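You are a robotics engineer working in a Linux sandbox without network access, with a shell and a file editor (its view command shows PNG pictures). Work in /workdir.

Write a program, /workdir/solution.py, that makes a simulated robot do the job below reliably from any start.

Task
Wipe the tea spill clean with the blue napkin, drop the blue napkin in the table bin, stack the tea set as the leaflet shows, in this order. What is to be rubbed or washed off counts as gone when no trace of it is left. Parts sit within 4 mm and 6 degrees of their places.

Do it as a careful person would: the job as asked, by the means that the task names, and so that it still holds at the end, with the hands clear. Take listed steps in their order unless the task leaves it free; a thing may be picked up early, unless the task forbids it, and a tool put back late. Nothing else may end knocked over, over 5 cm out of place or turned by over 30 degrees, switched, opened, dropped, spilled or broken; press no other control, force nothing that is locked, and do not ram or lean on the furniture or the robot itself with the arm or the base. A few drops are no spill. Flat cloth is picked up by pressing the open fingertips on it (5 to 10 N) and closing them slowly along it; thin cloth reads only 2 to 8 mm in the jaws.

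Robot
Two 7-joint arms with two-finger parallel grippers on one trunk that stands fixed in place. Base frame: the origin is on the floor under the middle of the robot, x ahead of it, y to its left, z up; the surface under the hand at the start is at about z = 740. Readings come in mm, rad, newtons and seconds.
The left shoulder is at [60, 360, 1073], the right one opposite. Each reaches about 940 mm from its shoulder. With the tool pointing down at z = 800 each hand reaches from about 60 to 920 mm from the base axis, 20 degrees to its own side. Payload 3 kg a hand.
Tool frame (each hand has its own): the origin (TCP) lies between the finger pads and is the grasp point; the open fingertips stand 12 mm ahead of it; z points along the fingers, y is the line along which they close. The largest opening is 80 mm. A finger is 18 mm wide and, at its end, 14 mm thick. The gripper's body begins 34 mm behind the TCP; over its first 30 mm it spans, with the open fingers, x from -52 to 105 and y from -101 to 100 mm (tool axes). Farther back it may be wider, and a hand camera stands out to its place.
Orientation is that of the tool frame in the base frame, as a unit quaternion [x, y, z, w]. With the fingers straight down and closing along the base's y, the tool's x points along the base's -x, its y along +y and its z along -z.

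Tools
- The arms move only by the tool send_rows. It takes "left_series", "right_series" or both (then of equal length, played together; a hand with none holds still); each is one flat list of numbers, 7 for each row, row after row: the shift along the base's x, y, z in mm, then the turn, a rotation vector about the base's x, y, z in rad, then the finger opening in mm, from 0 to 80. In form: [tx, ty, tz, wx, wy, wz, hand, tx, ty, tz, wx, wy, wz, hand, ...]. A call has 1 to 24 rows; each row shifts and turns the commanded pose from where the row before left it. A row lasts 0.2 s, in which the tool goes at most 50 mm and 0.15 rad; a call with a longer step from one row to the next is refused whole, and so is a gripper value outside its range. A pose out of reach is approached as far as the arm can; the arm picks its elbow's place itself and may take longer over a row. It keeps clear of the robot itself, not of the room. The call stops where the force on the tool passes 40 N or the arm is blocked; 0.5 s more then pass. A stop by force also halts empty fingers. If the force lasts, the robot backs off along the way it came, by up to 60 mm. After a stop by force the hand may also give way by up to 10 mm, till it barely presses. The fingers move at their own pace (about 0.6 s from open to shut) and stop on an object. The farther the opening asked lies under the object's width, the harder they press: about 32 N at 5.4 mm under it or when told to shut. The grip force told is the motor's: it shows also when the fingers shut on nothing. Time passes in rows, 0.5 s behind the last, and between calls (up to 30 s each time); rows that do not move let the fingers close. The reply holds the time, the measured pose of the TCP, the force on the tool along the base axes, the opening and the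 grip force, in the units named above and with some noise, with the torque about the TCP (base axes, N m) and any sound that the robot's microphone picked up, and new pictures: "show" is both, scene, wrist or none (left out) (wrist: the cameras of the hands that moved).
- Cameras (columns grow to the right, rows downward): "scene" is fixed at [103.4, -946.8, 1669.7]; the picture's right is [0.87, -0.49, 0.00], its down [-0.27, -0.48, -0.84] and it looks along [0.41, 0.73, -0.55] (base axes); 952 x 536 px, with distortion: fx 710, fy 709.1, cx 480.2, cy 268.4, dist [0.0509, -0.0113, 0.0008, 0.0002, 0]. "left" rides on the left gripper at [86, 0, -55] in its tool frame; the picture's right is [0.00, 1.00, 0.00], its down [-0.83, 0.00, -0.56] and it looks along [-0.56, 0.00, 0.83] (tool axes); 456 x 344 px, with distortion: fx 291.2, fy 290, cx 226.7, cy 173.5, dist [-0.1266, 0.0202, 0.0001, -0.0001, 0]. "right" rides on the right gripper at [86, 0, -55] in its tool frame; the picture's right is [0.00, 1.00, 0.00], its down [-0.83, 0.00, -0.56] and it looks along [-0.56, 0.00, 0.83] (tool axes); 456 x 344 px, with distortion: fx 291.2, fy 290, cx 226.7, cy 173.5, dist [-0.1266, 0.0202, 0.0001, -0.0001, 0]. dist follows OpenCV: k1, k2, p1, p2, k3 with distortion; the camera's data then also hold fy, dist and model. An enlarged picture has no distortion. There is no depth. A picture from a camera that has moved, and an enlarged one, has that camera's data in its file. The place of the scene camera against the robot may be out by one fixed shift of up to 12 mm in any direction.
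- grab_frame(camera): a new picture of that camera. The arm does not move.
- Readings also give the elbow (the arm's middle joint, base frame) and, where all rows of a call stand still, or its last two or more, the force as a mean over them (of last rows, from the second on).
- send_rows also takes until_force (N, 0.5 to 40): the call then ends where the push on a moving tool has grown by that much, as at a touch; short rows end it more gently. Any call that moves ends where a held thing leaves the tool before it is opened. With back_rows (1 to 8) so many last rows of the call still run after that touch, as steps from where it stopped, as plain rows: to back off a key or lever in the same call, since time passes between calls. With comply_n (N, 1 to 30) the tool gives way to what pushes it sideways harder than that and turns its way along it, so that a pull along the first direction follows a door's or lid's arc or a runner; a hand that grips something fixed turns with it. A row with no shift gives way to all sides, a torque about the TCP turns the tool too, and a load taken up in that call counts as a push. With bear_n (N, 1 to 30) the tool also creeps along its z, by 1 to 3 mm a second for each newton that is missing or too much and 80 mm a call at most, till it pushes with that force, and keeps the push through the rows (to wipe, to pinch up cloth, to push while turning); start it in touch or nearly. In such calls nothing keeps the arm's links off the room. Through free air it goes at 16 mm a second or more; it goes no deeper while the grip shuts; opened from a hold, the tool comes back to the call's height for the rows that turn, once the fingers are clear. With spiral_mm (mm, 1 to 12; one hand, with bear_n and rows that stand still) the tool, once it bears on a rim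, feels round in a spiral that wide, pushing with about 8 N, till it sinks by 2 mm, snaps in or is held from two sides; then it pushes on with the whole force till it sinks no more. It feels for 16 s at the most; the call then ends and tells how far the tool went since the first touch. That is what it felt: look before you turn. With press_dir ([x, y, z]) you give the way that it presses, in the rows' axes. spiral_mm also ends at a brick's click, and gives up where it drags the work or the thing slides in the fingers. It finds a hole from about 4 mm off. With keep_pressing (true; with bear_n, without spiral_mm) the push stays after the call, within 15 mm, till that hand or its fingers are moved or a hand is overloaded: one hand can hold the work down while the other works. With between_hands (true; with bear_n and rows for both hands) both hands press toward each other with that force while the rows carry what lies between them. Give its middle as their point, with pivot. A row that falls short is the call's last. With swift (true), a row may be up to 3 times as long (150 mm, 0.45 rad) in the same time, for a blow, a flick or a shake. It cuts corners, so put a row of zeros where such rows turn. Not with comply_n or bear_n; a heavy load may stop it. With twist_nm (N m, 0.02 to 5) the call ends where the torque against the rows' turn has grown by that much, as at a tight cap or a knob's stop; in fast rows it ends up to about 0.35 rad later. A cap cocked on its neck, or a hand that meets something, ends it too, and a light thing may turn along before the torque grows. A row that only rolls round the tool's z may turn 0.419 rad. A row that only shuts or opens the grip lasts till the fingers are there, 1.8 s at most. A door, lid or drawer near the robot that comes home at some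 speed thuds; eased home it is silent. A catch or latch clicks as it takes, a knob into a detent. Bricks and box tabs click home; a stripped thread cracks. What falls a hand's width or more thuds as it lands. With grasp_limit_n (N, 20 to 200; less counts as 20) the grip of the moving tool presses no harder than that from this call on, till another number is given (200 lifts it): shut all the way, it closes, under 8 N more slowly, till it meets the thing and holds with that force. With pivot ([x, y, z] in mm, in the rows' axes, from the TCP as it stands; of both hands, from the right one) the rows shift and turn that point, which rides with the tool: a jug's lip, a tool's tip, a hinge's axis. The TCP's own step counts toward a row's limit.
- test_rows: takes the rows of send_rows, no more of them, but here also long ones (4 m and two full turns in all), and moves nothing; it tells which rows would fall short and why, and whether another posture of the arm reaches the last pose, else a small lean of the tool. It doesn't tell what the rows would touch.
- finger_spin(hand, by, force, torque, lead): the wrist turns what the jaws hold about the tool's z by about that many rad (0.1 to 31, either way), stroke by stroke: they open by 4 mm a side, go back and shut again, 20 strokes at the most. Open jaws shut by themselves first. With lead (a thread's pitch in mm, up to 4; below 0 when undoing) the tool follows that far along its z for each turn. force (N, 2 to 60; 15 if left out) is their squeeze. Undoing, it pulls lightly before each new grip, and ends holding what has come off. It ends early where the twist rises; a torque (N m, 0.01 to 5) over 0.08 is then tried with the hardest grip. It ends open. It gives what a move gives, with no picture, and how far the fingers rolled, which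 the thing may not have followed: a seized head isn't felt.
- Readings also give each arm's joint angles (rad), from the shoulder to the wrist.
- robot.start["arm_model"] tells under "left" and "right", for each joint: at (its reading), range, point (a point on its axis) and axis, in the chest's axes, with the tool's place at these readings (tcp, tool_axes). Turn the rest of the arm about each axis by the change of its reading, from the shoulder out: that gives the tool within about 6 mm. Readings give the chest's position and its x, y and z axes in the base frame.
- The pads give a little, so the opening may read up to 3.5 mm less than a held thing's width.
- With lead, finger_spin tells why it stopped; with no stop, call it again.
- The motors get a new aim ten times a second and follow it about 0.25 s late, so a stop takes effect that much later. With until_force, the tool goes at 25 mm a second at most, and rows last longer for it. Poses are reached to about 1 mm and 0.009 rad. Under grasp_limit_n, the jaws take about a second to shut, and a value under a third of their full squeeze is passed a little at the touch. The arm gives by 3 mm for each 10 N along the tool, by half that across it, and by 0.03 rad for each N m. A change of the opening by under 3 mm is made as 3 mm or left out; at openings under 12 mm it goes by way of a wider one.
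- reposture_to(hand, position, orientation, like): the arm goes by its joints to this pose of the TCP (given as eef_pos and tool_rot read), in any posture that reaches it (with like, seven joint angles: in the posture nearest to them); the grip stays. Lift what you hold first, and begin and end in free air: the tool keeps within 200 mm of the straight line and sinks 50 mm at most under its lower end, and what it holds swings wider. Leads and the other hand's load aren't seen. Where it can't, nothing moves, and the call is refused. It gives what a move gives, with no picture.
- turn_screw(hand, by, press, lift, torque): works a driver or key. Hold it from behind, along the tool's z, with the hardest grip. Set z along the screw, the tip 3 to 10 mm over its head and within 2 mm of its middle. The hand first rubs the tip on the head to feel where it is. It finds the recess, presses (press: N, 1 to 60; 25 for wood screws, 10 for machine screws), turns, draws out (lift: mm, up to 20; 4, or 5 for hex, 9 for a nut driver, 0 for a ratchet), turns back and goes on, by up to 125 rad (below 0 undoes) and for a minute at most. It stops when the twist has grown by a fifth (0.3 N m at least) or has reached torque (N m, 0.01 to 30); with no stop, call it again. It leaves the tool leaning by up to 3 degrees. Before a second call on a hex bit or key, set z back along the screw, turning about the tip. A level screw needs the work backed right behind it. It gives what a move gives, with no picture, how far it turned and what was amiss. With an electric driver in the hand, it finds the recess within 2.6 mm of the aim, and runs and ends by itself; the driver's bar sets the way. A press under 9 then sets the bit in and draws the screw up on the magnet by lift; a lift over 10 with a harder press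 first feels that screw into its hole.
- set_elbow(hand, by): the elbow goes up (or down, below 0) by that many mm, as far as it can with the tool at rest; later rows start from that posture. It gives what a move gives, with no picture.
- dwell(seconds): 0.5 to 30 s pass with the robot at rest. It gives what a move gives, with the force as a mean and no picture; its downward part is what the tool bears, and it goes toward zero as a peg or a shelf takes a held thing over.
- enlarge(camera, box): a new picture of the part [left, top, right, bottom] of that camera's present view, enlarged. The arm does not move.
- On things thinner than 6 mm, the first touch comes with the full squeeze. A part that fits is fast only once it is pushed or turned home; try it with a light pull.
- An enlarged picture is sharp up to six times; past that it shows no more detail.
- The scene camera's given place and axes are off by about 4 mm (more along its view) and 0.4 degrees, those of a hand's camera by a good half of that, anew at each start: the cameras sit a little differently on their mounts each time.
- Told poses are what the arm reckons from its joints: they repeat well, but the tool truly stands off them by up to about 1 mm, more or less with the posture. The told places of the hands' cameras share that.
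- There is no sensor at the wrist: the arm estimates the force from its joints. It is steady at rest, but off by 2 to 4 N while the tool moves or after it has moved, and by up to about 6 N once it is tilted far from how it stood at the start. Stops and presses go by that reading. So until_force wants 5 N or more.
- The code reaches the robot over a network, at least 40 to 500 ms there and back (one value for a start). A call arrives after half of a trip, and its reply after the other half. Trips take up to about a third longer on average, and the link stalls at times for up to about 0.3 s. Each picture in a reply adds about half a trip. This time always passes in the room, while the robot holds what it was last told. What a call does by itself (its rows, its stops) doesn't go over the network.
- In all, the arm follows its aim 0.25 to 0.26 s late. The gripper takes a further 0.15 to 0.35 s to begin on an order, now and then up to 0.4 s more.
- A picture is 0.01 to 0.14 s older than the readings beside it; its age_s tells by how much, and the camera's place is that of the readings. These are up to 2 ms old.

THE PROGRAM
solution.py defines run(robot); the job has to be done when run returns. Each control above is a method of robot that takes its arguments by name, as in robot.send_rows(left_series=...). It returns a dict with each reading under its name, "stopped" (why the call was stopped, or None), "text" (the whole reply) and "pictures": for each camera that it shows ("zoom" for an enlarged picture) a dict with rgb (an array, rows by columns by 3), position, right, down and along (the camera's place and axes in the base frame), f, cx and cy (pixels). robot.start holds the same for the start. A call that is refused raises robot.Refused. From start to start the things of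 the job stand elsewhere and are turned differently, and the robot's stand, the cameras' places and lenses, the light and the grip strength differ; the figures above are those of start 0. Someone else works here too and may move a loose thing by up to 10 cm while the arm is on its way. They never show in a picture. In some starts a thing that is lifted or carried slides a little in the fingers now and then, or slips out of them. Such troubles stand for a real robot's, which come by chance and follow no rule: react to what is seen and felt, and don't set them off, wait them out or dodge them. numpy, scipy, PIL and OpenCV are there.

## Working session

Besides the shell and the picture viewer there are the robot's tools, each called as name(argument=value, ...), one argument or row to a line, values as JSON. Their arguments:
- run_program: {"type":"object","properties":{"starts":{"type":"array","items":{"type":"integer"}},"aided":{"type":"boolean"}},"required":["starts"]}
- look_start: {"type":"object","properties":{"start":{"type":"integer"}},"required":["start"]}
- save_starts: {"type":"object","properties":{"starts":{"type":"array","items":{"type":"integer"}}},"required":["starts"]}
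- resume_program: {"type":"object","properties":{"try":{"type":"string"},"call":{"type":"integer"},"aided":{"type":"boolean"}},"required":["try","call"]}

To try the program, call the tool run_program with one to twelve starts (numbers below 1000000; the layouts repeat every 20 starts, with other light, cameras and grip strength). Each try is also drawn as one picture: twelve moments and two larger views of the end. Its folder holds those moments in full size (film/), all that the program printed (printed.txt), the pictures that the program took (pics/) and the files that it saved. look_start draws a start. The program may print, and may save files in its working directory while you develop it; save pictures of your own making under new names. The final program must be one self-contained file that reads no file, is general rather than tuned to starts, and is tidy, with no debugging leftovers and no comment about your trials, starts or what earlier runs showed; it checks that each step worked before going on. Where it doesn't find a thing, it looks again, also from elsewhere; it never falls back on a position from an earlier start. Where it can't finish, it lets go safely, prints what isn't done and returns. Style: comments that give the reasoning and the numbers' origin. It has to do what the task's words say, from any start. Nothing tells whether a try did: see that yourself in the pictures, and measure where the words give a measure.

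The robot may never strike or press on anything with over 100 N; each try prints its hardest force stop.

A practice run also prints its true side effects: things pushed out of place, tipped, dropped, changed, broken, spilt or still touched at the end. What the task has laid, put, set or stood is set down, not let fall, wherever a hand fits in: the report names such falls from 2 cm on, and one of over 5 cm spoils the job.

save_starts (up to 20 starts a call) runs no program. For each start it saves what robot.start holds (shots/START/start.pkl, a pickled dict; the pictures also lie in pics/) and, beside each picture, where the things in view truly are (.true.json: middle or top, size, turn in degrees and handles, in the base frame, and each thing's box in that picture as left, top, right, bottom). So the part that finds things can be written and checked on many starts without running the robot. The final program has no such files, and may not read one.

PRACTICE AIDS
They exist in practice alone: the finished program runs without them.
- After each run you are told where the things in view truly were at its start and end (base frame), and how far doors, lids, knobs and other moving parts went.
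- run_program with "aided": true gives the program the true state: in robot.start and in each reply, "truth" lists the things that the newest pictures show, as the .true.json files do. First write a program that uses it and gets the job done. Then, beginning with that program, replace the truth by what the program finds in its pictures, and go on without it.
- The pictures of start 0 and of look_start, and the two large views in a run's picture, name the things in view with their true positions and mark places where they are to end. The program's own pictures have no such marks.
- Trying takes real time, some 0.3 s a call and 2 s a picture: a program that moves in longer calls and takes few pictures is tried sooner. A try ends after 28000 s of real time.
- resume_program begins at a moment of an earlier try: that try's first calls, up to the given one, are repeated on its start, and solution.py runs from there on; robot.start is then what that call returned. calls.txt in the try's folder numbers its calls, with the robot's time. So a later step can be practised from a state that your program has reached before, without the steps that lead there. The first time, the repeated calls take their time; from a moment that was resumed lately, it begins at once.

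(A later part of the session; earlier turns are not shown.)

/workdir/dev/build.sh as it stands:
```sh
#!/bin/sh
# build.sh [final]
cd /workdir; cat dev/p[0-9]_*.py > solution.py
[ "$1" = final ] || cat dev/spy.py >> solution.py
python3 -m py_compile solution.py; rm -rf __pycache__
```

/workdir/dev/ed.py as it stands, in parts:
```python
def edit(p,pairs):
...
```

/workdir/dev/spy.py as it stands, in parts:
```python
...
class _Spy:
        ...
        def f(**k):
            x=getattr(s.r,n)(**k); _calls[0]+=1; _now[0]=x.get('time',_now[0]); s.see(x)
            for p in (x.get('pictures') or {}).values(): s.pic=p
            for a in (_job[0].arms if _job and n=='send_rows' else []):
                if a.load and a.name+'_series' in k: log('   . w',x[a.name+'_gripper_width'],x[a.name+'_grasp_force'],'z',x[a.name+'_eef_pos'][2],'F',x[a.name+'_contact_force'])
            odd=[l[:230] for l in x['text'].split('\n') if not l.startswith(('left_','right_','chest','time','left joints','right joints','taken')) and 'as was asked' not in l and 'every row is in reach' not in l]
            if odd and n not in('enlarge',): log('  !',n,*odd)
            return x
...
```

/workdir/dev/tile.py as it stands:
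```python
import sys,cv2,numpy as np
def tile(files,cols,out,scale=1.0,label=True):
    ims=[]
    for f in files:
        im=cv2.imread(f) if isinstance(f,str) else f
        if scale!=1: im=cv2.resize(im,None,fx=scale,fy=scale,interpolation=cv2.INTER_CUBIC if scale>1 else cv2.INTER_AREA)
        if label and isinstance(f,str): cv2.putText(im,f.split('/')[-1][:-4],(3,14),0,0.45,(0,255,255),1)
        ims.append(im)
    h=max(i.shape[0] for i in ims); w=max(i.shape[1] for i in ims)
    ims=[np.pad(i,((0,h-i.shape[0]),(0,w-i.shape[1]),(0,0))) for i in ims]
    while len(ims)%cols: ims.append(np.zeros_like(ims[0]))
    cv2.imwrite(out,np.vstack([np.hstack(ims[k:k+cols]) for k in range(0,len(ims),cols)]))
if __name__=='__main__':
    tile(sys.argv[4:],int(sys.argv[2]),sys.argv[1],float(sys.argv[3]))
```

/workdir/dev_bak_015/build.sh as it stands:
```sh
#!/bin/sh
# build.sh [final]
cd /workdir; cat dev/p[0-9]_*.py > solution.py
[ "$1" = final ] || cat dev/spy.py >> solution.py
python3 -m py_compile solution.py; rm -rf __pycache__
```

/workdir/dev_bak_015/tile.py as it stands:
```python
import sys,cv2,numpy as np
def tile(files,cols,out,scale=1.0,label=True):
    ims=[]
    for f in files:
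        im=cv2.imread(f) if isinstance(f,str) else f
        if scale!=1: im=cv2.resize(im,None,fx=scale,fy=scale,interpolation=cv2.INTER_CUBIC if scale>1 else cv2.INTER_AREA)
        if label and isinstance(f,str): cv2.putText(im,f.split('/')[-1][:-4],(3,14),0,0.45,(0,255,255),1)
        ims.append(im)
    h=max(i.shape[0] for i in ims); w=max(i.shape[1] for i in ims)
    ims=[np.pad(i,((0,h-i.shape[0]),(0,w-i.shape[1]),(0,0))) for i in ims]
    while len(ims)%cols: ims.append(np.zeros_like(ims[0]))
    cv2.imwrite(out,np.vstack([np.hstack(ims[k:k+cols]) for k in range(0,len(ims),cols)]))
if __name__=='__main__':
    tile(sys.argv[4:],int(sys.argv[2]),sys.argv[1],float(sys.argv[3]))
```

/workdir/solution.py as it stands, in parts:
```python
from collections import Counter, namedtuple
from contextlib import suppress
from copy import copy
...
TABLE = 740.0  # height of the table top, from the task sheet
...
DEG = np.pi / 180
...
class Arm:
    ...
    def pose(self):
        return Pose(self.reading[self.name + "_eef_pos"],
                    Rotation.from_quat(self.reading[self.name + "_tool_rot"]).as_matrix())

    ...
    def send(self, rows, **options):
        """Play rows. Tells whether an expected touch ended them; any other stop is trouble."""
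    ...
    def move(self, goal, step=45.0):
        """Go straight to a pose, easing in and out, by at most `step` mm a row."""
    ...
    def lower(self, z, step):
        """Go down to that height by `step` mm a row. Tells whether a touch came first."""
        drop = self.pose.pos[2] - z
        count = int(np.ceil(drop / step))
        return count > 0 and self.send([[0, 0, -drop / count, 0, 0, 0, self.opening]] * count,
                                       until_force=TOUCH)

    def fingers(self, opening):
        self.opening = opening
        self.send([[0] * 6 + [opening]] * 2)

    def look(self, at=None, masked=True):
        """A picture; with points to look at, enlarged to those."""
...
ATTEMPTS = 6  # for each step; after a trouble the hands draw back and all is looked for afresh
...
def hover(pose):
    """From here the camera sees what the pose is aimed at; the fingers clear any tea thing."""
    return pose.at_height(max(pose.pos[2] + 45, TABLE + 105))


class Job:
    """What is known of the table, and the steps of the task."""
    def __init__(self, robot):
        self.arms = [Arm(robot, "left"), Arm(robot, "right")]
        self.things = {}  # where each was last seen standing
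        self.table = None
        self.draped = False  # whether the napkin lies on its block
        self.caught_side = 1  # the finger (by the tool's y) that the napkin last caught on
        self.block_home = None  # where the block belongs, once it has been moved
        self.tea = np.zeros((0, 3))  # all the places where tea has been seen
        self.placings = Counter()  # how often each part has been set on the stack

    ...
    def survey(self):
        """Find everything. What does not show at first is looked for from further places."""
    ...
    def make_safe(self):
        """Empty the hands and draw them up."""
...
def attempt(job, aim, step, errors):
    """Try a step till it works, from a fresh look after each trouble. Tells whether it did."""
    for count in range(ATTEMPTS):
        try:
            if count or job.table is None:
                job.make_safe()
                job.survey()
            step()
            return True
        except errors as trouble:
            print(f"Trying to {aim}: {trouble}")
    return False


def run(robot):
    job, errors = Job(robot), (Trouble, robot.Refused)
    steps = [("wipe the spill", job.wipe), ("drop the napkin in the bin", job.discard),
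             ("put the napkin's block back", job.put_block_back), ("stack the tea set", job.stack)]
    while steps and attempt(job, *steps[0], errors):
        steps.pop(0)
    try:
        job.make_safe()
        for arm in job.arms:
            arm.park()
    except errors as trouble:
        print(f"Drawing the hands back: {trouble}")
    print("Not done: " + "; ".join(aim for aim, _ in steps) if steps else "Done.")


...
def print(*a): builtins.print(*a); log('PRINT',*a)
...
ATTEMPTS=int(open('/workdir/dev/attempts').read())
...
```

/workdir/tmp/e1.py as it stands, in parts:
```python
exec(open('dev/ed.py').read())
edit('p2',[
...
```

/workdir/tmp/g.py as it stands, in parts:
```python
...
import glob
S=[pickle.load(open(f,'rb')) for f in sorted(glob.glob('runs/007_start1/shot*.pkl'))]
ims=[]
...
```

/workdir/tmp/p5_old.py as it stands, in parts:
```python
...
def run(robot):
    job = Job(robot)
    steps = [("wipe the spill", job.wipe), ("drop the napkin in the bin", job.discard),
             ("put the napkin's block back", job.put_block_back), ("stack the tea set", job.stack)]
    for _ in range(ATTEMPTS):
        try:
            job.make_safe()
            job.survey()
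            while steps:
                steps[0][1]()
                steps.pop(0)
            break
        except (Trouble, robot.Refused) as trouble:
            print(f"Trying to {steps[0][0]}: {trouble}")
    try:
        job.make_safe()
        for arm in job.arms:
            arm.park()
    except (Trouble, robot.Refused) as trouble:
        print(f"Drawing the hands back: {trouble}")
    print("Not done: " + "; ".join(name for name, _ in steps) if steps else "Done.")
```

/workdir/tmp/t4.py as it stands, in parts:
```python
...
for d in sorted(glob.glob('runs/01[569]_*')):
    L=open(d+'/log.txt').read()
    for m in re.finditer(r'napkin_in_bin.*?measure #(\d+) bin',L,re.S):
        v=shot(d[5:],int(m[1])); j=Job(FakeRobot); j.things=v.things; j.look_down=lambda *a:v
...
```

```bash
cd /workdir && cat dev/off.py | head -50; cat > dev/ends.py <<'E'
# ends.py run-prefix : tile last tea check, bin check and stack picture of dev-build runs
import sys,glob,re,pickle,cv2,numpy as np
rows=[]
for d in sorted(glob.glob(f'/workdir/runs/{sys.argv[1]}_*')):
    log=open(d+'/log.txt').read()
    def im(n):
        p=pickle.load(open(f'{d}/shot{int(n):03d}.pkl','rb')); return cv2.resize(cv2.imdecode(p['png'],1)[...,::-1],(212,160),interpolation=cv2.INTER_AREA)
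    b=re.findall(r'measure #(\d+) bin',log)[-1]; l=re.findall(r'measure #(\d+)',log)[-1]
    zs=[int(f[-7:-4]) for f in sorted(glob.glob(d+'/shot*.pkl')) if 'dist' not in pickle.load(open(f,'rb'))]
    t=np.ascontiguousarray(np.hstack([im(zs[-1]),im(b),im(l)]))
    cv2.putText(t,d.split('start')[-1],(3,15),0,0.55,(0,0,255),2); rows.append(t)
if len(rows)%2: rows.append(rows[0]*0)
cv2.imwrite('/workdir/tmp/ends.png',np.vstack([np.hstack(rows[i:i+2]) for i in range(0,len(rows),2)]))
E
python3 dev/ends.py 021
```

```text
"""offline helpers"""
import sys,pickle,glob,time,os
os.environ['OMP_NUM_THREADS']='1'
sys.path.insert(0,'/workdir/dev')
from tile import tile
for f in sorted(glob.glob('/workdir/dev/p[0-9]_*.py')): exec(compile(open(f).read(),f,'exec'),globals())
np.set_printoptions(precision=1,suppress=True,linewidth=160)
NAMES={'trivet':'square trivet','cup':'tea cup','teapot':'teapot','strainer':'tea strainer','lid':'teapot lid','bin':'table bin','napkin':'blue napkin','block':'napkin rest'}
def true_thing(n,T):
    t=T.get(NAMES[n])
    if t is None: return None
    c=np.array(t.get('centre',t.get('top')),float)
    if n=='napkin':
        k=np.array(t['own_corners']); yaw=bearing(k[3]+k[2]-k[0]-k[1])
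    else: yaw=t['yaw']*DEG+(np.pi/2 if n=='block' else 0)
    z=c[2]-SHAPES[n].height/2 if 'centre' in t and n!='napkin' else 740
    c=c+{'cup':-17,'teapot':2}.get(n,0)*heading(yaw); c[2]=z
    return Thing(n,c,turn(yaw*UP))
def shot(run,n):
    p=pickle.load(open(f'/workdir/runs/{run}/shot{n:03d}.pkl','rb')); p['rgb']=cv2.imdecode(p['png'],1)
    h=p['cam']; s=p['state']
    pose=Pose(s[h+'_eef_pos'],Rotation.from_quat(s[h+'_tool_rot']).as_matrix())
    v=View(p,p['mount'],[pose.to_base(np.array(list(product(*box.T)))) for box in gripper_boxes(s[h+'_gripper_width'])[:4]])
    v.pose=pose; v.truth=p['truth']; v.hand=h; v.state=s; v.things={n:Thing(n,a,b) for n,a,b in p['things']}; v.held=p['held'] and Thing(*p['held']); v.width=s[h+'_gripper_width']
    return v
def S(x): return f'{x.name}{x.pos} y{wrap(x.yaw)/DEG:.1f} t{x.tilt/DEG:.1f}'
def draw(v,things,others=(),k=1.5):
    im=cv2.resize(v.rgb[...,::-1],None,fx=k,fy=k,interpolation=cv2.INTER_CUBIC)
    for t in things:
        pts,n,e,w=v.match(t,others or things,0.7)
        for q,ww in zip(v.project(t.to_base(pts)),w):
            cv2.circle(im,tuple(np.int32(((q+.5)*k-.5)*16)),14,(0,255,0) if ww>0 else (0,0,255),-1,cv2.LINE_AA,4)
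    return im[:int(344*k)]
class FakeRobot:
    start=pickle.load(open('/workdir/shots/0/start.pkl','rb'))
import json
def pic(run,name):
    f=f'/workdir/runs/{run}/pics/{name}'; d=json.load(open(f+'.json')); d['rgb']=cv2.imread(f+'.png')[...,::-1]
    return View(d,np.zeros(6))
```

View /workdir/tmp/ends.png

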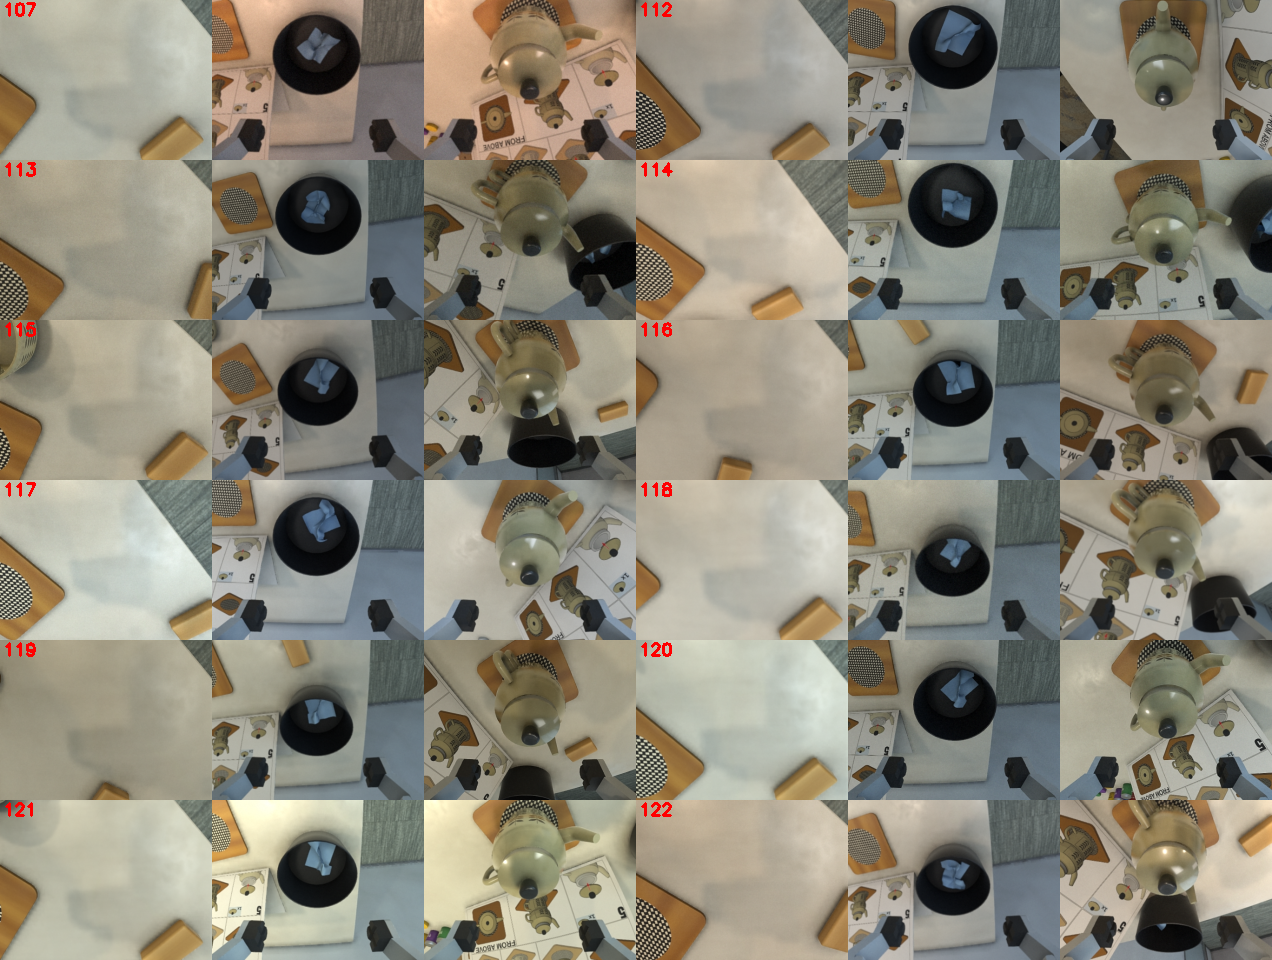

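```bash
cd /workdir && cat tmp/exp.py; cat runs/020_start107/printed.txt; cut -c1-150 runs/020_start107/calls.txt | sed -n 105,150p
```

```text
def _run(robot):
    job=Job(robot); arm=job.arms[0]; arm.opening=0
    def tell(tag):
        v=arm.look(); t=_T['blue napkin']
        sh=[round(blue_share(v,arm.pose.to_base(grid(24,2)+(0,s*(arm.width/2+5),12))),2) for s in (-1,1)]
        builtins.print(tag,arm.width,t['centre'],arm.pose.to_own(np.array(t['centre'])).round(),sh,arm.reading['left_contact_force'],arm.pose.pos)
    arm.fingers(80); arm.move(hover(arm.pose),15); tell('open')
    arm.fingers(0); tell('shut')
    side=-1
    pose=tool((600,190,754),0); pose=pose.moved(spin=side*15*DEG*heading(0.))
    arm.travel(hover(pose)); tell('hover')
    arm.lower(TABLE+26,5); arm.lower(TABLE+6,2.5); tell('down')
    step=5*side*pose.rot[:,1]; arm.opening=80
    arm.send([[0]*7]*2+[[*step,0,0,0,o] for o in range(10,81,10)]+[[0]*6+[80]]*2,bear_n=12); tell('pulled')
    arm.move(hover(arm.pose),15); tell('up')
    job.survey(); 
    job.take_napkin(arm); tell('taken'); job.drop(arm); tell('dropped'); builtins.print(job.napkin_in_bin())
Trying to drop the napkin in the bin: the napkin is caught on a finger
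Done.
105 194.8 s send_rows
106 199.4 s send_rows
107 200.5 s send_rows
108 202.9 s send_rows
109 204.7 s send_rows
110 206.3 s send_rows
111 207.4 s send_rows
112 207.6 s grab_frame
113 209.8 s send_rows
114 211.3 s send_rows
115 215.2 s send_rows
116 217.1 s send_rows
117 217.9 s send_rows
118 221.8 s send_rows
119 223.8 s send_rows
120 226.9 s send_rows
121 227.9 s send_rows
122 230.2 s send_rows
123 231.3 s send_rows
124 231.4 s grab_frame
125 233.2 s send_rows
126 234.9 s send_rows
127 237.3 s send_rows
128 239.0 s send_rows
129 239.9 s send_rows
130 240.1 s grab_frame
131 242.2 s send_rows
132 243.1 s send_rows
133 243.2 s grab_frame
134 245.6 s send_rows
135 246.5 s send_rows
136 249.7 s send_rows
137 250.6 s send_rows
138 250.7 s grab_frame
139 252.9 s send_rows
140 253.8 s send_rows
141 253.9 s grab_frame
142 257.3 s send_rows
143 258.2 s send_rows
144 261.5 s send_rows
145 262.3 s send_rows
146 262.5 s grab_frame
147 266.1 s send_rows
148 267.0 s send_rows
149 267.1 s test_rows
150 272.6 s send_rows
```

```bash
cd /workdir && dev/build.sh && cat >> solution.py <<'E'
def _run(robot):
    job=Job(robot); job.arms[0].fingers(80)
    builtins.print(attempt(job,'discard',job.discard,(Trouble,robot.Refused)))
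E
```

```text
(no output)
```

resume_program(
  try="020_start107",
  call=126,
)

```text
start 107: the program ran to its end; ended at 315 s after 53 calls; force stops 0; side effects: none; picture: runs/022_start107/film.png
truly, at the start (base frame, mm): blue napkin middle [645.0, 265.0, 759.0], its own corners [[590.0, 317.0, 750.0], [590.0, 212.0, 752.0], [700.0, 212.0, 751.0], [700.0, 318.0, 751.0]], 100% lying open; tea spill middle [630.0, 125.0, 740.0], turned 0.0 degrees; table bin top [855.0, 280.0, 744.0], turned 2.0 degrees; square trivet middle [790.0, 9.0, 743.0], turned -91.0 degrees; tea cup middle [611.0, 67.0, 773.0], turned 115.0 degrees; teapot middle [754.0, -289.0, 777.0], turned 119.0 degrees; tea strainer middle [603.0, -298.0, 771.0], turned 32.0 degrees; teapot lid middle [642.0, -131.0, 756.0], turned 6.0 degrees; table bin middle [855.0, 280.0, 790.0], turned 2.0 degrees
truly, at the end (base frame, mm): blue napkin middle [837.0, 296.0, 749.0], its own corners [[845.0, 254.0, 745.0], [874.0, 309.0, 747.0], [829.0, 343.0, 747.0], [811.0, 266.0, 753.0]], 33% lying open; table bin top [855.0, 280.0, 744.0], turned 2.0 degrees; square trivet middle [790.0, 9.0, 743.0], turned -91.0 degrees; tea cup middle [754.0, -144.0, 773.0], turned 115.0 degrees; teapot middle [754.0, -289.0, 777.0], turned 119.0 degrees; tea strainer middle [603.0, -298.0, 771.0], turned 32.0 degrees; teapot lid middle [642.0, -131.0, 756.0], turned 6.0 degrees; table bin middle [855.0, 280.0, 790.0], turned 2.0 degrees; napkin rest middle [645.0, 265.0, 751.0], turned -90.0 degrees; leaflet middle [994.0, -53.0, 873.0], turned -90.0 degrees
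True
```

```bash
cd /workdir && cat dev/ed.py && python3 - <<'E'
exec(open('dev/ed.py').read())
edit('p1',[('from collections import Counter, namedtuple\n','''"""Wipe the tea spill with the blue napkin, drop the napkin in the bin, stack the tea set.

Things are found by fitting their shapes to the edges in the hand cameras' pictures: roughly in a
survey from above, then exactly from close by, just before each grip and after each placing. What
stands on or near the spill is set aside first; the block that the napkin rests on is put back.
Each step checks its own result. After any trouble the hands are emptied, the table is surveyed
afresh and the step is tried again.
"""
from collections import Counter, namedtuple
''')])
edit('p5',[('''    steps = [("wipe the spill", job.wipe), ("drop the napkin in the bin", job.discard),
             ("put the napkin's block back", job.put_block_back), ("stack the tea set", job.stack)]
    while steps and attempt(job, *steps[0], errors):
        steps.pop(0)
''','''    # Each step, and whether the task's order makes the later ones wait for it.
    steps = [("wipe the spill", job.wipe, True),
             ("drop the napkin in the bin", job.discard, True),
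             ("put the napkin's block back", job.put_block_back, False),
             ("stack the tea set", job.stack, True)]
    undone, halted = [], False
    for aim, step, ordered in steps:
        if halted or not attempt(job, aim, step, errors):
            undone.append(aim)
            halted |= ordered
'''),
('''    print("Not done: " + "; ".join(aim for aim, _ in steps) if steps else "Done.")''',
 '''    print("Not done: " + "; ".join(undone) if undone else "Done.")''')])
E
dev/build.sh final; awk 'length>100' solution.py; wc -l solution.py; tail -24 solution.py
python3 - <<'E'
# names defined but never used
import ast,re
src=open('/workdir/solution.py').read(); t=ast.parse(src)
defs={n.name for n in ast.walk(t) if isinstance(n,(ast.FunctionDef,ast.ClassDef))}
defs|={x.id for n in t.body if isinstance(n,ast.Assign) for x in n.targets if isinstance(x,ast.Name)}
defs|={a.asname or a.name for n in t.body if isinstance(n,(ast.Import,ast.ImportFrom)) for a in n.names}
defs|={n.attr for n in ast.walk(t) if isinstance(n,ast.Attribute) and isinstance(n.ctx,ast.Store)}
used={n.id for n in ast.walk(t) if isinstance(n,ast.Name) and isinstance(n.ctx,ast.Load)}|{n.attr for n in ast.walk(t) if isinstance(n,ast.Attribute) and isinstance(n.ctx,ast.Load)}
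print('unused',defs-used)
for f in ast.walk(t):
    if isinstance(f,ast.FunctionDef):
        st={n.id for n in ast.walk(f) if isinstance(n,ast.Name) and isinstance(n.ctx,ast.Store)}|{a.arg for a in f.args.args}
        ld={n.id for n in ast.walk(f) if isinstance(n,ast.Name) and isinstance(n.ctx,ast.Load)}
        if st-ld-{'_','self'}: print(f.name,st-ld-{'_','self'})
print([l for l in src.split('\n') if re.search(r'open\(|truth|pickle|\btrial|\bruns\b',l)])
E
```

```text
def edit(p,pairs):
    import glob
    p=glob.glob('/workdir/dev/'+p+'*')[0]; s=open(p).read()
    for x in pairs:
        if len(x)==2:
            assert x[0] in s,(p,x[0]); s=s.replace(x[0],x[1],1)
        else:
            i=s.index(x[0]); j=s.index(x[1],i+1); s=s[:i]+x[2]+s[j:]
    open(p,'w').write(s)
1561 solution.py
        except errors as trouble:
            print(f"Trying to {aim}: {trouble}")
    return False


def run(robot):
    job, errors = Job(robot), (Trouble, robot.Refused)
    # Each step, and whether the task's order makes the later ones wait for it.
    steps = [("wipe the spill", job.wipe, True),
             ("drop the napkin in the bin", job.discard, True),
             ("put the napkin's block back", job.put_block_back, False),
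             ("stack the tea set", job.stack, True)]
    undone, halted = [], False
    for aim, step, ordered in steps:
        if halted or not attempt(job, aim, step, errors):
            undone.append(aim)
            halted |= ordered
    try:
        job.make_safe()
        for arm in job.arms:
            arm.park()
    except errors as trouble:
        print(f"Drawing the hands back: {trouble}")
    print("Not done: " + "; ".join(undone) if undone else "Done.")
unused {'run'}
edges {'eye'}
["        # What has table all round it is flat. What runs on out of sight behind the table's free"]
```

```bash
cd /workdir && python3 - <<'E'
exec(open('dev/ed.py').read())
edit('p5',[('''        self.table = None
''','''        self.table = None
        self.in_doubt = True  # whether the table has to be surveyed before the next step
'''),
('''    for count in range(ATTEMPTS):
        try:
            if count or job.table is None:
                job.make_safe()
                job.survey()
            step()
            return True
        except errors as trouble:
''','''    for _ in range(ATTEMPTS):
        try:
            if job.in_doubt:
                job.make_safe()
                job.survey()
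            step()
            job.in_doubt = False
            return True
        except errors as trouble:
            job.in_doubt = True
''')])
E
dev/build.sh final; awk 'length>100' solution.py; grep -c "development only" solution.py; cp solution.py tmp/final_v2.py; md5sum solution.py; sed -n '/^def attempt/,/^def run/p' solution.py
```

```text
0
320ff2b27efb61b75777f611d7d583c4  solution.py
def attempt(job, aim, step, errors):
    """Try a step till it works, from a fresh look after each trouble. Tells whether it did."""
    for _ in range(ATTEMPTS):
        try:
            if job.in_doubt:
                job.make_safe()
                job.survey()
            step()
            job.in_doubt = False
            return True
        except errors as trouble:
            job.in_doubt = True
            print(f"Trying to {aim}: {trouble}")
    return False


def run(robot):
```

run_program(
  starts=[123,124,125,126,127,128,129,130,131,132,133,134],
)

```text
start 123: the program ran to its end; ended at 546 s after 323 calls; force stops 0; side effects: none; picture: runs/023_start123/film.png
truly, at the start (base frame, mm): blue napkin middle [645.0, 365.0, 759.0], its own corners [[590.0, 417.0, 750.0], [590.0, 312.0, 752.0], [700.0, 312.0, 751.0], [700.0, 418.0, 751.0]], 100% lying open; square trivet middle [785.0, 119.0, 743.0], turned 98.0 degrees; tea cup middle [617.0, 214.0, 773.0], turned 170.0 degrees; teapot middle [731.0, -148.0, 777.0], turned -63.0 degrees; tea strainer middle [597.0, -85.0, 771.0], turned -103.0 degrees; teapot lid middle [616.0, 53.0, 756.0], turned 13.0 degrees
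truly, at the end (base frame, mm): square trivet middle [785.0, 120.0, 743.0], turned 98.0 degrees; tea cup middle [787.0, 103.0, 780.0], turned -83.0 degrees; teapot middle [785.0, 121.0, 841.0], turned -82.0 degrees; tea strainer middle [785.0, 120.0, 857.0], turned -81.0 degrees; teapot lid middle [785.0, 120.0, 897.0], turned 27.0 degrees; napkin rest middle [645.0, 365.0, 751.0], turned -90.0 degrees
Trying to stack the tea set: stopped in row 6 (left hand): the held thing left the tool; the commanded pose is now the measured one
Done.

start 124: the program ran to its end; ended at 371 s after 241 calls; force stops 0; side effects: none; picture: runs/023_start124/film.png
truly, at the start (base frame, mm): blue napkin middle [645.0, 265.0, 759.0], its own corners [[590.0, 317.0, 750.0], [590.0, 212.0, 752.0], [700.0, 212.0, 751.0], [700.0, 318.0, 751.0]], 100% lying open; tea spill middle [630.0, 125.0, 740.0], turned 0.0 degrees; square trivet middle [783.0, 15.0, 743.0], turned -93.0 degrees; tea cup middle [607.0, 18.0, 773.0], turned -55.0 degrees; teapot middle [780.0, -174.0, 777.0], turned -102.0 degrees; tea strainer middle [588.0, -304.0, 771.0], turned 51.0 degrees; teapot lid middle [603.0, -133.0, 756.0], turned -36.0 degrees
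truly, at the end (base frame, mm): square trivet middle [783.0, 15.0, 743.0], turned -93.0 degrees; tea cup middle [783.0, -3.0, 780.0], turned -92.0 degrees; teapot middle [784.0, 16.0, 841.0], turned -93.0 degrees; tea strainer middle [783.0, 13.0, 857.0], turned 63.0 degrees; teapot lid middle [784.0, 14.0, 897.0], turned -24.0 degrees
Done.

start 125: the program ran to its end; ended at 494 s after 292 calls; force stops 0; side effects: none; picture: runs/023_start125/film.png
truly, at the start (base frame, mm): blue napkin middle [645.0, 315.0, 759.0], its own corners [[590.0, 367.0, 750.0], [590.0, 262.0, 752.0], [700.0, 262.0, 751.0], [700.0, 368.0, 751.0]], 100% lying open; tea spill middle [630.0, 175.0, 740.0], turned 0.0 degrees; square trivet middle [803.0, 68.0, 743.0], turned -81.0 degrees; tea cup middle [611.0, 121.0, 773.0], turned -11.0 degrees; teapot middle [733.0, -135.0, 777.0], turned 58.0 degrees; tea strainer middle [583.0, -243.0, 771.0], turned -44.0 degrees; teapot lid middle [581.0, -35.0, 756.0], turned -12.0 degrees
truly, at the end (base frame, mm): blue napkin middle [915.0, 298.0, 752.0], its own corners [[864.0, 301.0, 744.0], [934.0, 250.0, 748.0], [977.0, 311.0, 744.0], [898.0, 347.0, 747.0]], 53% lying open; square trivet middle [803.0, 68.0, 743.0], turned -81.0 degrees; tea cup middle [807.0, 52.0, 780.0], turned -81.0 degrees; teapot middle [803.0, 71.0, 841.0], turned -81.0 degrees; tea strainer middle [802.0, 68.0, 857.0], turned -20.0 degrees; teapot lid middle [803.0, 67.0, 897.0], turned 11.0 degrees; napkin rest middle [645.0, 315.0, 751.0], turned -90.0 degrees
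Trying to stack the tea set: the cup is not where it should be
Done.

start 126: the program ran to its end; ended at 423 s after 268 calls; force stops 0; side effects: none; picture: runs/023_start126/film.png
truly, at the start (base frame, mm): blue napkin middle [645.0, 265.0, 759.0], its own corners [[590.0, 317.0, 750.0], [590.0, 212.0, 752.0], [700.0, 212.0, 751.0], [700.0, 318.0, 751.0]], 100% lying open; tea spill middle [630.0, 125.0, 740.0], turned 0.0 degrees; square trivet middle [782.0, 47.0, 743.0], turned -96.0 degrees; tea cup middle [597.0, 73.0, 773.0], turned -42.0 degrees; teapot middle [737.0, -183.0, 777.0], turned -93.0 degrees; tea strainer middle [598.0, -249.0, 771.0], turned -46.0 degrees; teapot lid middle [605.0, -104.0, 756.0], turned -30.0 degrees
truly, at the end (base frame, mm): square trivet middle [782.0, 47.0, 743.0], turned -96.0 degrees; tea cup middle [780.0, 30.0, 780.0], turned -96.0 degrees; teapot middle [783.0, 49.0, 841.0], turned -96.0 degrees; tea strainer middle [783.0, 48.0, 857.0], turned -23.0 degrees; teapot lid middle [783.0, 48.0, 897.0], turned -7.0 degrees
Trying to stack the tea set: the teapot is not where it should be
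Done.

start 127: the program ran to its end; ended at 553 s after 277 calls; force stops 0; side effects: none; picture: runs/023_start127/film.png
truly, at the start (base frame, mm): blue napkin middle [645.0, 265.0, 759.0], its own corners [[590.0, 317.0, 750.0], [590.0, 212.0, 752.0], [700.0, 212.0, 751.0], [700.0, 318.0, 751.0]], 100% lying open; tea spill middle [630.0, 125.0, 740.0], turned 0.0 degrees; square trivet middle [790.0, 9.0, 743.0], turned -91.0 degrees; tea cup middle [611.0, 67.0, 773.0], turned 115.0 degrees; teapot middle [754.0, -289.0, 777.0], turned 119.0 degrees; tea strainer middle [603.0, -298.0, 771.0], turned 32.0 degrees; teapot lid middle [642.0, -131.0, 756.0], turned 6.0 degrees
truly, at the end (base frame, mm): blue napkin middle [845.0, 282.0, 756.0], its own corners [[797.0, 296.0, 747.0], [842.0, 231.0, 780.0], [892.0, 273.0, 761.0], [848.0, 336.0, 777.0]], 46% lying open; square trivet middle [790.0, 9.0, 743.0], turned -91.0 degrees; tea cup middle [790.0, -8.0, 780.0], turned -91.0 degrees; teapot middle [792.0, 11.0, 841.0], turned -91.0 degrees; tea strainer middle [791.0, 9.0, 857.0], turned 46.0 degrees; teapot lid middle [790.0, 9.0, 897.0], turned 5.0 degrees
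Trying to stack the tea set: the fingers read 0.0 mm, so they don't hold the lid
Done.

start 128: the program ran to its end; ended at 484 s after 290 calls; force stops 0; side effects: none; picture: runs/023_start128/film.png
truly, at the start (base frame, mm): blue napkin middle [645.0, 125.0, 759.0], its own corners [[578.0, 161.0, 750.0], [607.0, 59.0, 752.0], [712.0, 89.0, 751.0], [684.0, 191.0, 751.0]], 100% lying open; table bin top [803.0, 211.0, 744.0], turned 4.0 degrees; square trivet middle [803.0, -81.0, 743.0], turned 81.0 degrees; tea cup middle [619.0, -10.0, 773.0], turned -30.0 degrees; teapot middle [797.0, -300.0, 777.0], turned -27.0 degrees; tea strainer middle [595.0, -352.0, 771.0], turned -80.0 degrees; teapot lid middle [655.0, -147.0, 756.0], turned 7.0 degrees; table bin middle [803.0, 211.0, 790.0], turned 4.0 degrees
truly, at the end (base frame, mm): blue napkin middle [815.0, 208.0, 752.0], its own corners [[767.0, 225.0, 781.0], [777.0, 180.0, 745.0], [855.0, 164.0, 744.0], [860.0, 238.0, 754.0]], 52% lying open; square trivet middle [803.0, -81.0, 743.0], turned 81.0 degrees; tea cup middle [800.0, -97.0, 780.0], turned -100.0 degrees; teapot middle [803.0, -78.0, 841.0], turned -99.0 degrees; tea strainer middle [804.0, -80.0, 857.0], turned -54.0 degrees; teapot lid middle [803.0, -80.0, 897.0], turned -3.0 degrees
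Done.

start 129: the program ran to its end; ended at 385 s after 236 calls; force stops 0; side effects: none; picture: runs/023_start129/film.png
truly, at the start (base frame, mm): blue napkin middle [645.0, 215.0, 759.0], its own corners [[590.0, 267.0, 750.0], [590.0, 162.0, 752.0], [700.0, 162.0, 751.0], [700.0, 268.0, 751.0]], 100% lying open; tea spill middle [630.0, 75.0, 740.0], turned 0.0 degrees; square trivet middle [775.0, 15.0, 743.0], turned 175.0 degrees; tea cup middle [607.0, 5.0, 773.0], turned -117.0 degrees; teapot middle [775.0, -300.0, 777.0], turned 74.0 degrees; tea strainer middle [598.0, -296.0, 771.0], turned 67.0 degrees; teapot lid middle [645.0, -193.0, 756.0], turned -7.0 degrees
truly, at the end (base frame, mm): square trivet middle [775.0, 15.0, 743.0], turned 175.0 degrees; tea cup middle [772.0, -2.0, 780.0], turned -96.0 degrees; teapot middle [775.0, 17.0, 841.0], turned -95.0 degrees; tea strainer middle [775.0, 14.0, 857.0], turned 91.0 degrees; teapot lid middle [775.0, 15.0, 897.0], turned 3.0 degrees
Done.

start 130: the program ran to its end; ended at 255 s after 143 calls; force stops 3, the hardest at 59 N; side effects: none; picture: runs/023_start130/film.png
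truly, at the start (base frame, mm): blue napkin middle [645.0, 365.0, 759.0], its own corners [[590.0, 417.0, 750.0], [590.0, 312.0, 752.0], [700.0, 312.0, 751.0], [700.0, 418.0, 751.0]], 100% lying open; tea spill middle [630.0, 225.0, 740.0], turned 0.0 degrees; square trivet middle [796.0, 151.0, 743.0], turned -94.0 degrees; tea cup middle [602.0, 34.0, 773.0], turned 104.0 degrees; teapot middle [744.0, -144.0, 777.0], turned -126.0 degrees; tea strainer middle [599.0, -112.0, 771.0], turned -22.0 degrees; teapot lid middle [601.0, -214.0, 756.0], turned 173.0 degrees
truly, at the end (base frame, mm): blue napkin middle [636.0, 364.0, 768.0], its own corners [[576.0, 386.0, 763.0], [602.0, 322.0, 779.0], [693.0, 332.0, 766.0], [664.0, 416.0, 762.0]], 66% lying open; tea spill middle [630.0, 225.0, 740.0], turned 0.0 degrees; square trivet middle [796.0, 151.0, 743.0], turned -94.0 degrees; teapot middle [744.0, -144.0, 777.0], turned -126.0 degrees; tea strainer middle [599.0, -112.0, 771.0], turned -22.0 degrees; teapot lid middle [601.0, -214.0, 756.0], turned 173.0 degrees; napkin rest middle [645.0, 365.0, 751.0], turned -90.0 degrees
Trying to wipe the spill: stopped in row 5 (left hand): the force on the tool passed its limit at 56 N (the readings are from after the stop); the commanded pose is now the measured one
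Trying to wipe the spill: the napkin is not in the fingers
Trying to wipe the spill: the napkin is not in the fingers
Trying to wipe the spill: the napkin is not in the fingers
Trying to wipe the spill: stopped in row 7 (left hand): the arm was blocked; the commanded pose is now the measured one
Trying to wipe the spill: stopped in row 7 (left hand): the arm was blocked; the commanded pose is now the measured one
Not done: wipe the spill; drop the napkin in the bin; put the napkin's block back; stack the tea set

start 131: the program ran to its end; ended at 633 s after 314 calls; force stops 0; side effects: none; picture: runs/023_start131/film.png
truly, at the start (base frame, mm): blue napkin middle [771.0, 269.0, 759.0], its own corners [[755.0, 343.0, 750.0], [696.0, 256.0, 752.0], [787.0, 195.0, 751.0], [846.0, 282.0, 751.0]], 100% lying open; tea spill middle [630.0, 225.0, 740.0], turned 0.0 degrees; square trivet middle [789.0, 98.0, 743.0], turned -98.0 degrees; tea cup middle [606.0, 140.0, 773.0], turned -30.0 degrees; teapot middle [778.0, -112.0, 777.0], turned 125.0 degrees; tea strainer middle [613.0, -196.0, 771.0], turned 158.0 degrees; teapot lid middle [612.0, -19.0, 756.0], turned -8.0 degrees
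truly, at the end (base frame, mm): blue napkin middle [947.0, 404.0, 751.0], its own corners [[896.0, 408.0, 744.0], [969.0, 350.0, 745.0], [986.0, 436.0, 745.0], [936.0, 443.0, 770.0]], 51% lying open; square trivet middle [789.0, 98.0, 743.0], turned -98.0 degrees; tea cup middle [785.0, 81.0, 780.0], turned -99.0 degrees; teapot middle [789.0, 99.0, 841.0], turned -98.0 degrees; tea strainer middle [789.0, 98.0, 857.0], turned 179.0 degrees; teapot lid middle [790.0, 98.0, 897.0], turned 14.0 degrees
Trying to stack the tea set: the cup is not where it should be
Done.

start 132: the program ran to its end; ended at 415 s after 280 calls; force stops 0; side effects: none; picture: runs/023_start132/film.png
truly, at the start (base frame, mm): blue napkin middle [645.0, 315.0, 759.0], its own corners [[590.0, 367.0, 750.0], [590.0, 262.0, 752.0], [700.0, 262.0, 751.0], [700.0, 368.0, 751.0]], 100% lying open; square trivet middle [785.0, 93.0, 743.0], turned -105.0 degrees; tea cup middle [610.0, 146.0, 773.0], turned -85.0 degrees; teapot middle [739.0, -151.0, 777.0], turned -147.0 degrees; tea strainer middle [580.0, -224.0, 771.0], turned -108.0 degrees; teapot lid middle [635.0, -3.0, 756.0], turned 11.0 degrees
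truly, at the end (base frame, mm): square trivet middle [785.0, 93.0, 743.0], turned -105.0 degrees; tea cup middle [781.0, 78.0, 780.0], turned -104.0 degrees; teapot middle [785.0, 95.0, 841.0], turned -105.0 degrees; tea strainer middle [785.0, 92.0, 857.0], turned -93.0 degrees; teapot lid middle [784.0, 93.0, 897.0], turned 57.0 degrees; napkin rest middle [645.0, 315.0, 751.0], turned -90.0 degrees
Trying to stack the tea set: the strainer is not where it should be
Done.

start 133: the program ran to its end; ended at 442 s after 288 calls; force stops 0; side effects: none; picture: runs/023_start133/film.png
truly, at the start (base frame, mm): blue napkin middle [615.0, 104.0, 759.0], its own corners [[540.0, 116.0, 750.0], [599.0, 29.0, 752.0], [690.0, 91.0, 751.0], [631.0, 178.0, 751.0]], 100% lying open; square trivet middle [789.0, -3.0, 743.0], turned -92.0 degrees; tea cup middle [614.0, -27.0, 773.0], turned -103.0 degrees; teapot middle [757.0, -323.0, 777.0], turned -80.0 degrees; tea strainer middle [736.0, -140.0, 771.0], turned -162.0 degrees; teapot lid middle [606.0, -193.0, 756.0], turned -26.0 degrees
truly, at the end (base frame, mm): blue napkin middle [842.0, 222.0, 753.0], its own corners [[798.0, 205.0, 767.0], [851.0, 174.0, 774.0], [877.0, 248.0, 780.0], [816.0, 274.0, 744.0]], 49% lying open; square trivet middle [789.0, -3.0, 743.0], turned -92.0 degrees; tea cup middle [788.0, -21.0, 780.0], turned -92.0 degrees; teapot middle [790.0, -2.0, 841.0], turned -92.0 degrees; tea strainer middle [789.0, -3.0, 857.0], turned -164.0 degrees; teapot lid middle [789.0, -3.0, 897.0], turned -28.0 degrees
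Done.

start 134: the program ran to its end; ended at 592 s after 363 calls; force stops 0; side effects: none; picture: runs/023_start134/film.png
truly, at the start (base frame, mm): blue napkin middle [656.0, 274.0, 759.0], its own corners [[610.0, 334.0, 750.0], [594.0, 230.0, 752.0], [702.0, 213.0, 751.0], [719.0, 317.0, 751.0]], 100% lying open; tea spill middle [630.0, 225.0, 740.0], turned 0.0 degrees; table bin top [839.0, 354.0, 744.0], turned -25.0 degrees; square trivet middle [773.0, 135.0, 743.0], turned -87.0 degrees; tea cup middle [630.0, 130.0, 773.0], turned 89.0 degrees; teapot middle [704.0, -57.0, 777.0], turned 98.0 degrees; tea strainer middle [802.0, -202.0, 771.0], turned -10.0 degrees; teapot lid middle [598.0, -6.0, 756.0], turned -1.0 degrees; leaflet middle [989.0, -18.0, 873.0], turned -91.0 degrees
truly, at the end (base frame, mm): blue napkin middle [838.0, 339.0, 757.0], its own corners [[882.0, 364.0, 758.0], [826.0, 370.0, 798.0], [795.0, 313.0, 760.0], [848.0, 292.0, 769.0]], 42% lying open; table bin top [839.0, 354.0, 744.0], turned -25.0 degrees; square trivet middle [773.0, 135.0, 743.0], turned -87.0 degrees; tea cup middle [775.0, 119.0, 780.0], turned -87.0 degrees; teapot middle [774.0, 137.0, 841.0], turned -87.0 degrees; tea strainer middle [772.0, 135.0, 857.0], turned 23.0 degrees; teapot lid middle [772.0, 135.0, 897.0], turned 18.0 degrees
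Trying to stack the tea set: the strainer does not show in the fingers
Done.
```

View /workdir/runs/023_start130/film.png

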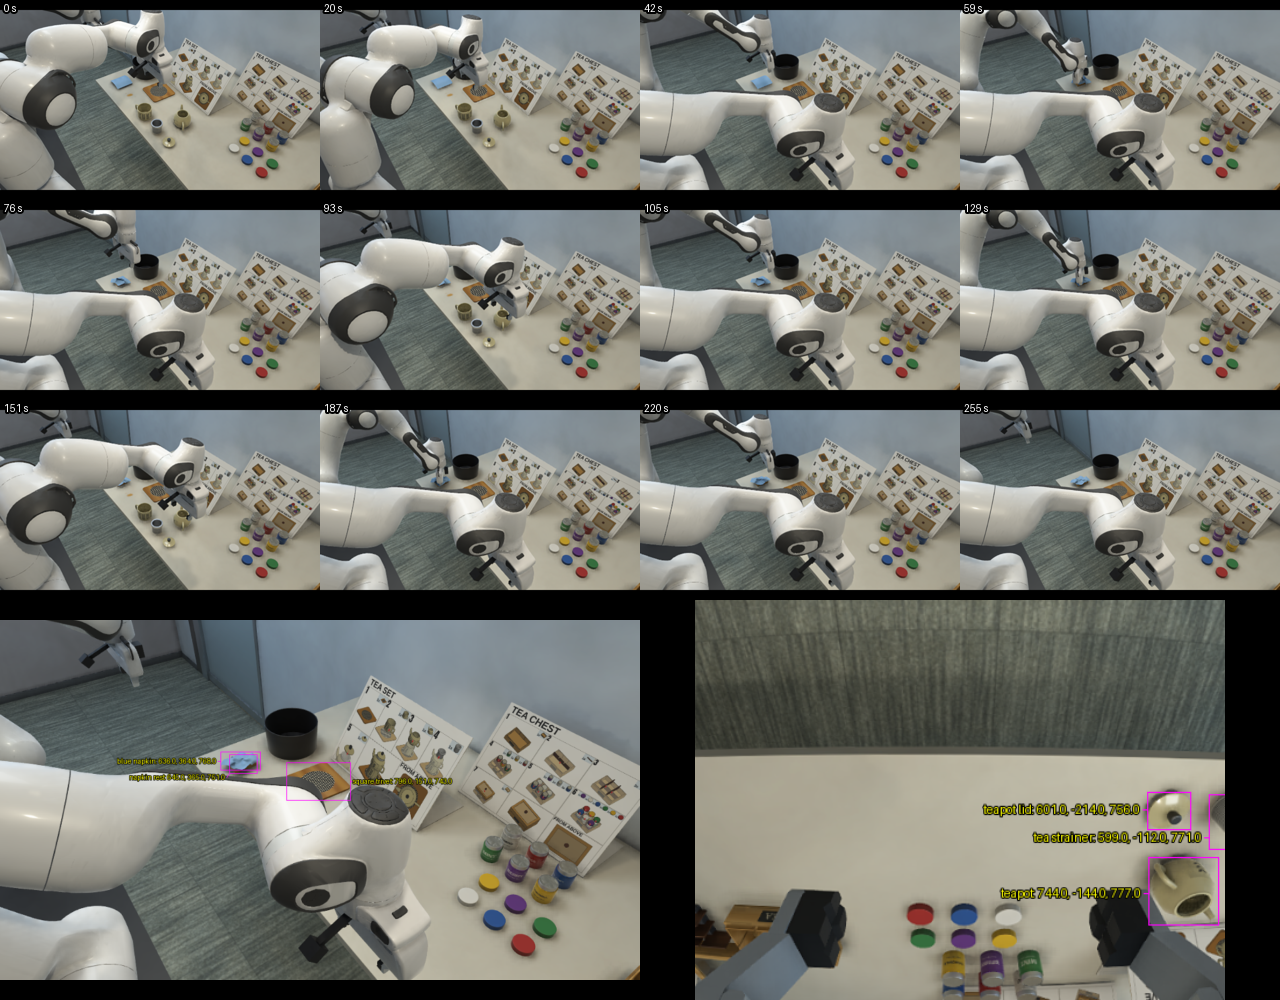

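```bash
cd /workdir && awk '{printf "%s; ", $0}' runs/023_start130/calls.txt | sed 's/send_rows/sr/g; s/grab_frame/GF/g; s/ s / /g' | cut -c1-3500; echo; ls runs/023_start130/pics | grep png | tr '\n' ' '
```

```text
1 3.1 sr; 2 4.2 sr; 3 6.4 sr; 4 7.4 sr; 5 7.7 GF; 6 8.2 enlarge; 7 8.7 GF; 8 9.2 enlarge; 9 9.9 GF; 10 12.3 sr; 11 13.4 sr; 12 13.7 GF; 13 16.2 sr; 14 17.2 sr; 15 20.5 sr; 16 21.5 sr; 17 21.9 GF; 18 22.4 enlarge; 19 22.9 GF; 20 23.4 enlarge; 21 24.0 GF; 22 26.4 sr; 23 27.5 sr; 24 27.8 GF; 25 37.0 sr; 26 38.1 sr; 27 41.2 sr; 28 42.3 sr; 29 42.6 GF; 30 43.1 enlarge; 31 45.7 sr; 32 47.5 sr; 33 48.6 sr; 34 49.0 GF; 35 50.8 sr; 36 52.4 sr; 37 53.5 sr; 38 56.2 sr; 39 59.3 sr; 40 61.0 sr; 41 62.7 sr; 42 64.3 sr; 43 67.5 sr; 44 69.8 sr; 45 71.0 sr; 46 73.4 sr; 47 76.2 sr; 48 77.2 sr; 49 77.5 GF; 50 80.0 sr; 51 81.1 sr; 52 81.4 GF; 53 84.0 sr; 54 85.0 sr; 55 88.4 sr; 56 89.4 sr; 57 89.8 GF; 58 92.1 sr; 59 93.2 sr; 60 93.5 GF; 61 98.0 sr; 62 99.0 sr; 63 102.8 sr; 64 104.6 sr; 65 104.9 GF; 66 105.4 enlarge; 67 107.7 sr; 68 109.6 sr; 69 110.6 sr; 70 110.9 GF; 71 112.7 sr; 72 114.4 sr; 73 115.4 sr; 74 118.5 sr; 75 122.3 sr; 76 128.7 sr; 77 131.9 sr; 78 134.8 sr; 79 135.8 sr; 80 136.1 GF; 81 139.2 sr; 82 140.3 sr; 83 140.6 GF; 84 143.2 sr; 85 144.2 sr; 86 147.6 sr; 87 148.6 sr; 88 148.9 GF; 89 151.3 sr; 90 152.3 sr; 91 152.7 GF; 92 157.2 sr; 93 158.3 sr; 94 161.4 sr; 95 162.5 sr; 96 162.8 GF; 97 163.3 enlarge; 98 165.7 sr; 99 168.3 sr; 100 169.3 sr; 101 169.6 GF; 102 171.4 sr; 103 173.0 sr; 104 174.0 sr; 105 177.2 sr; 106 180.4 sr; 107 186.8 sr; 108 190.0 sr; 109 192.7 sr; 110 193.7 sr; 111 194.1 GF; 112 196.5 sr; 113 197.5 sr; 114 197.8 GF; 115 200.5 sr; 116 201.6 sr; 117 204.9 sr; 118 206.0 sr; 119 206.3 GF; 120 208.9 sr; 121 209.9 sr; 122 210.2 GF; 123 214.4 sr; 124 215.6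 sr; 125 218.6 sr; 126 219.6 sr; 127 219.9 GF; 128 220.4 enlarge; 129 222.8 sr; 130 224.6 sr; 131 225.7 sr; 132 226.0 GF; 133 228.0 sr; 134 229.9 sr; 135 230.9 sr; 136 234.2 sr; 137 237.3 sr; 138 243.7 sr; 139 245.8 sr; 140 247.9 sr; 141 251.2 sr; 142 253.8 sr; 143 254.8 sr; 

000_left.png 000_right.png 000_scene.png 006_left.png 007_zoom.png 008_left.png 009_zoom.png 010_left.png 014_left.png 020_right.png 021_zoom.png 022_right.png 023_zoom.png 024_right.png 028_right.png 035_left.png 036_zoom.png 041_left.png 061_left.png 064_left.png 071_right.png 074_right.png 082_left.png 083_zoom.png 088_left.png 101_left.png 104_left.png 110_right.png 114_right.png 120_left.png 121_zoom.png 125_left.png 137_left.png 141_left.png 146_right.png 150_right.png 155_left.png 157_zoom.png 161_left.png 
```

```bash
cd /workdir && dev/build.sh && cat >> solution.py <<'E'
def _run(robot):
    job=Job(robot); arm=job.arms[0]; arm.opening=opening=60
    def tell(tag):
        r=arm.reading; builtins.print(tag,r['time'],arm.pose.pos,round(arm.pose.yaw/DEG),'w',arm.width,r['left_grasp_force'],'F',r['left_contact_force'],r['stopped'],r['left_joint angles'] if 'left_joint angles' in r else '')
    tell('start')
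    arm.lower(TABLE+6,2.5); tell('touch')
    arm.opening=0
    try: arm.send([[0] * 6 + [opening * share] for share in np.clip(np.arange(7, -2, -1) / 6, 0, 1)],bear_n=7)
    except Trouble: pass
    tell('pinch'); builtins.print(arm.reading['text'][:600]); arm.look()
    try: arm.move(hover(arm.pose),15)
    except Trouble: pass
    tell('up'); arm.look()
E
```

```text
(no output)
```

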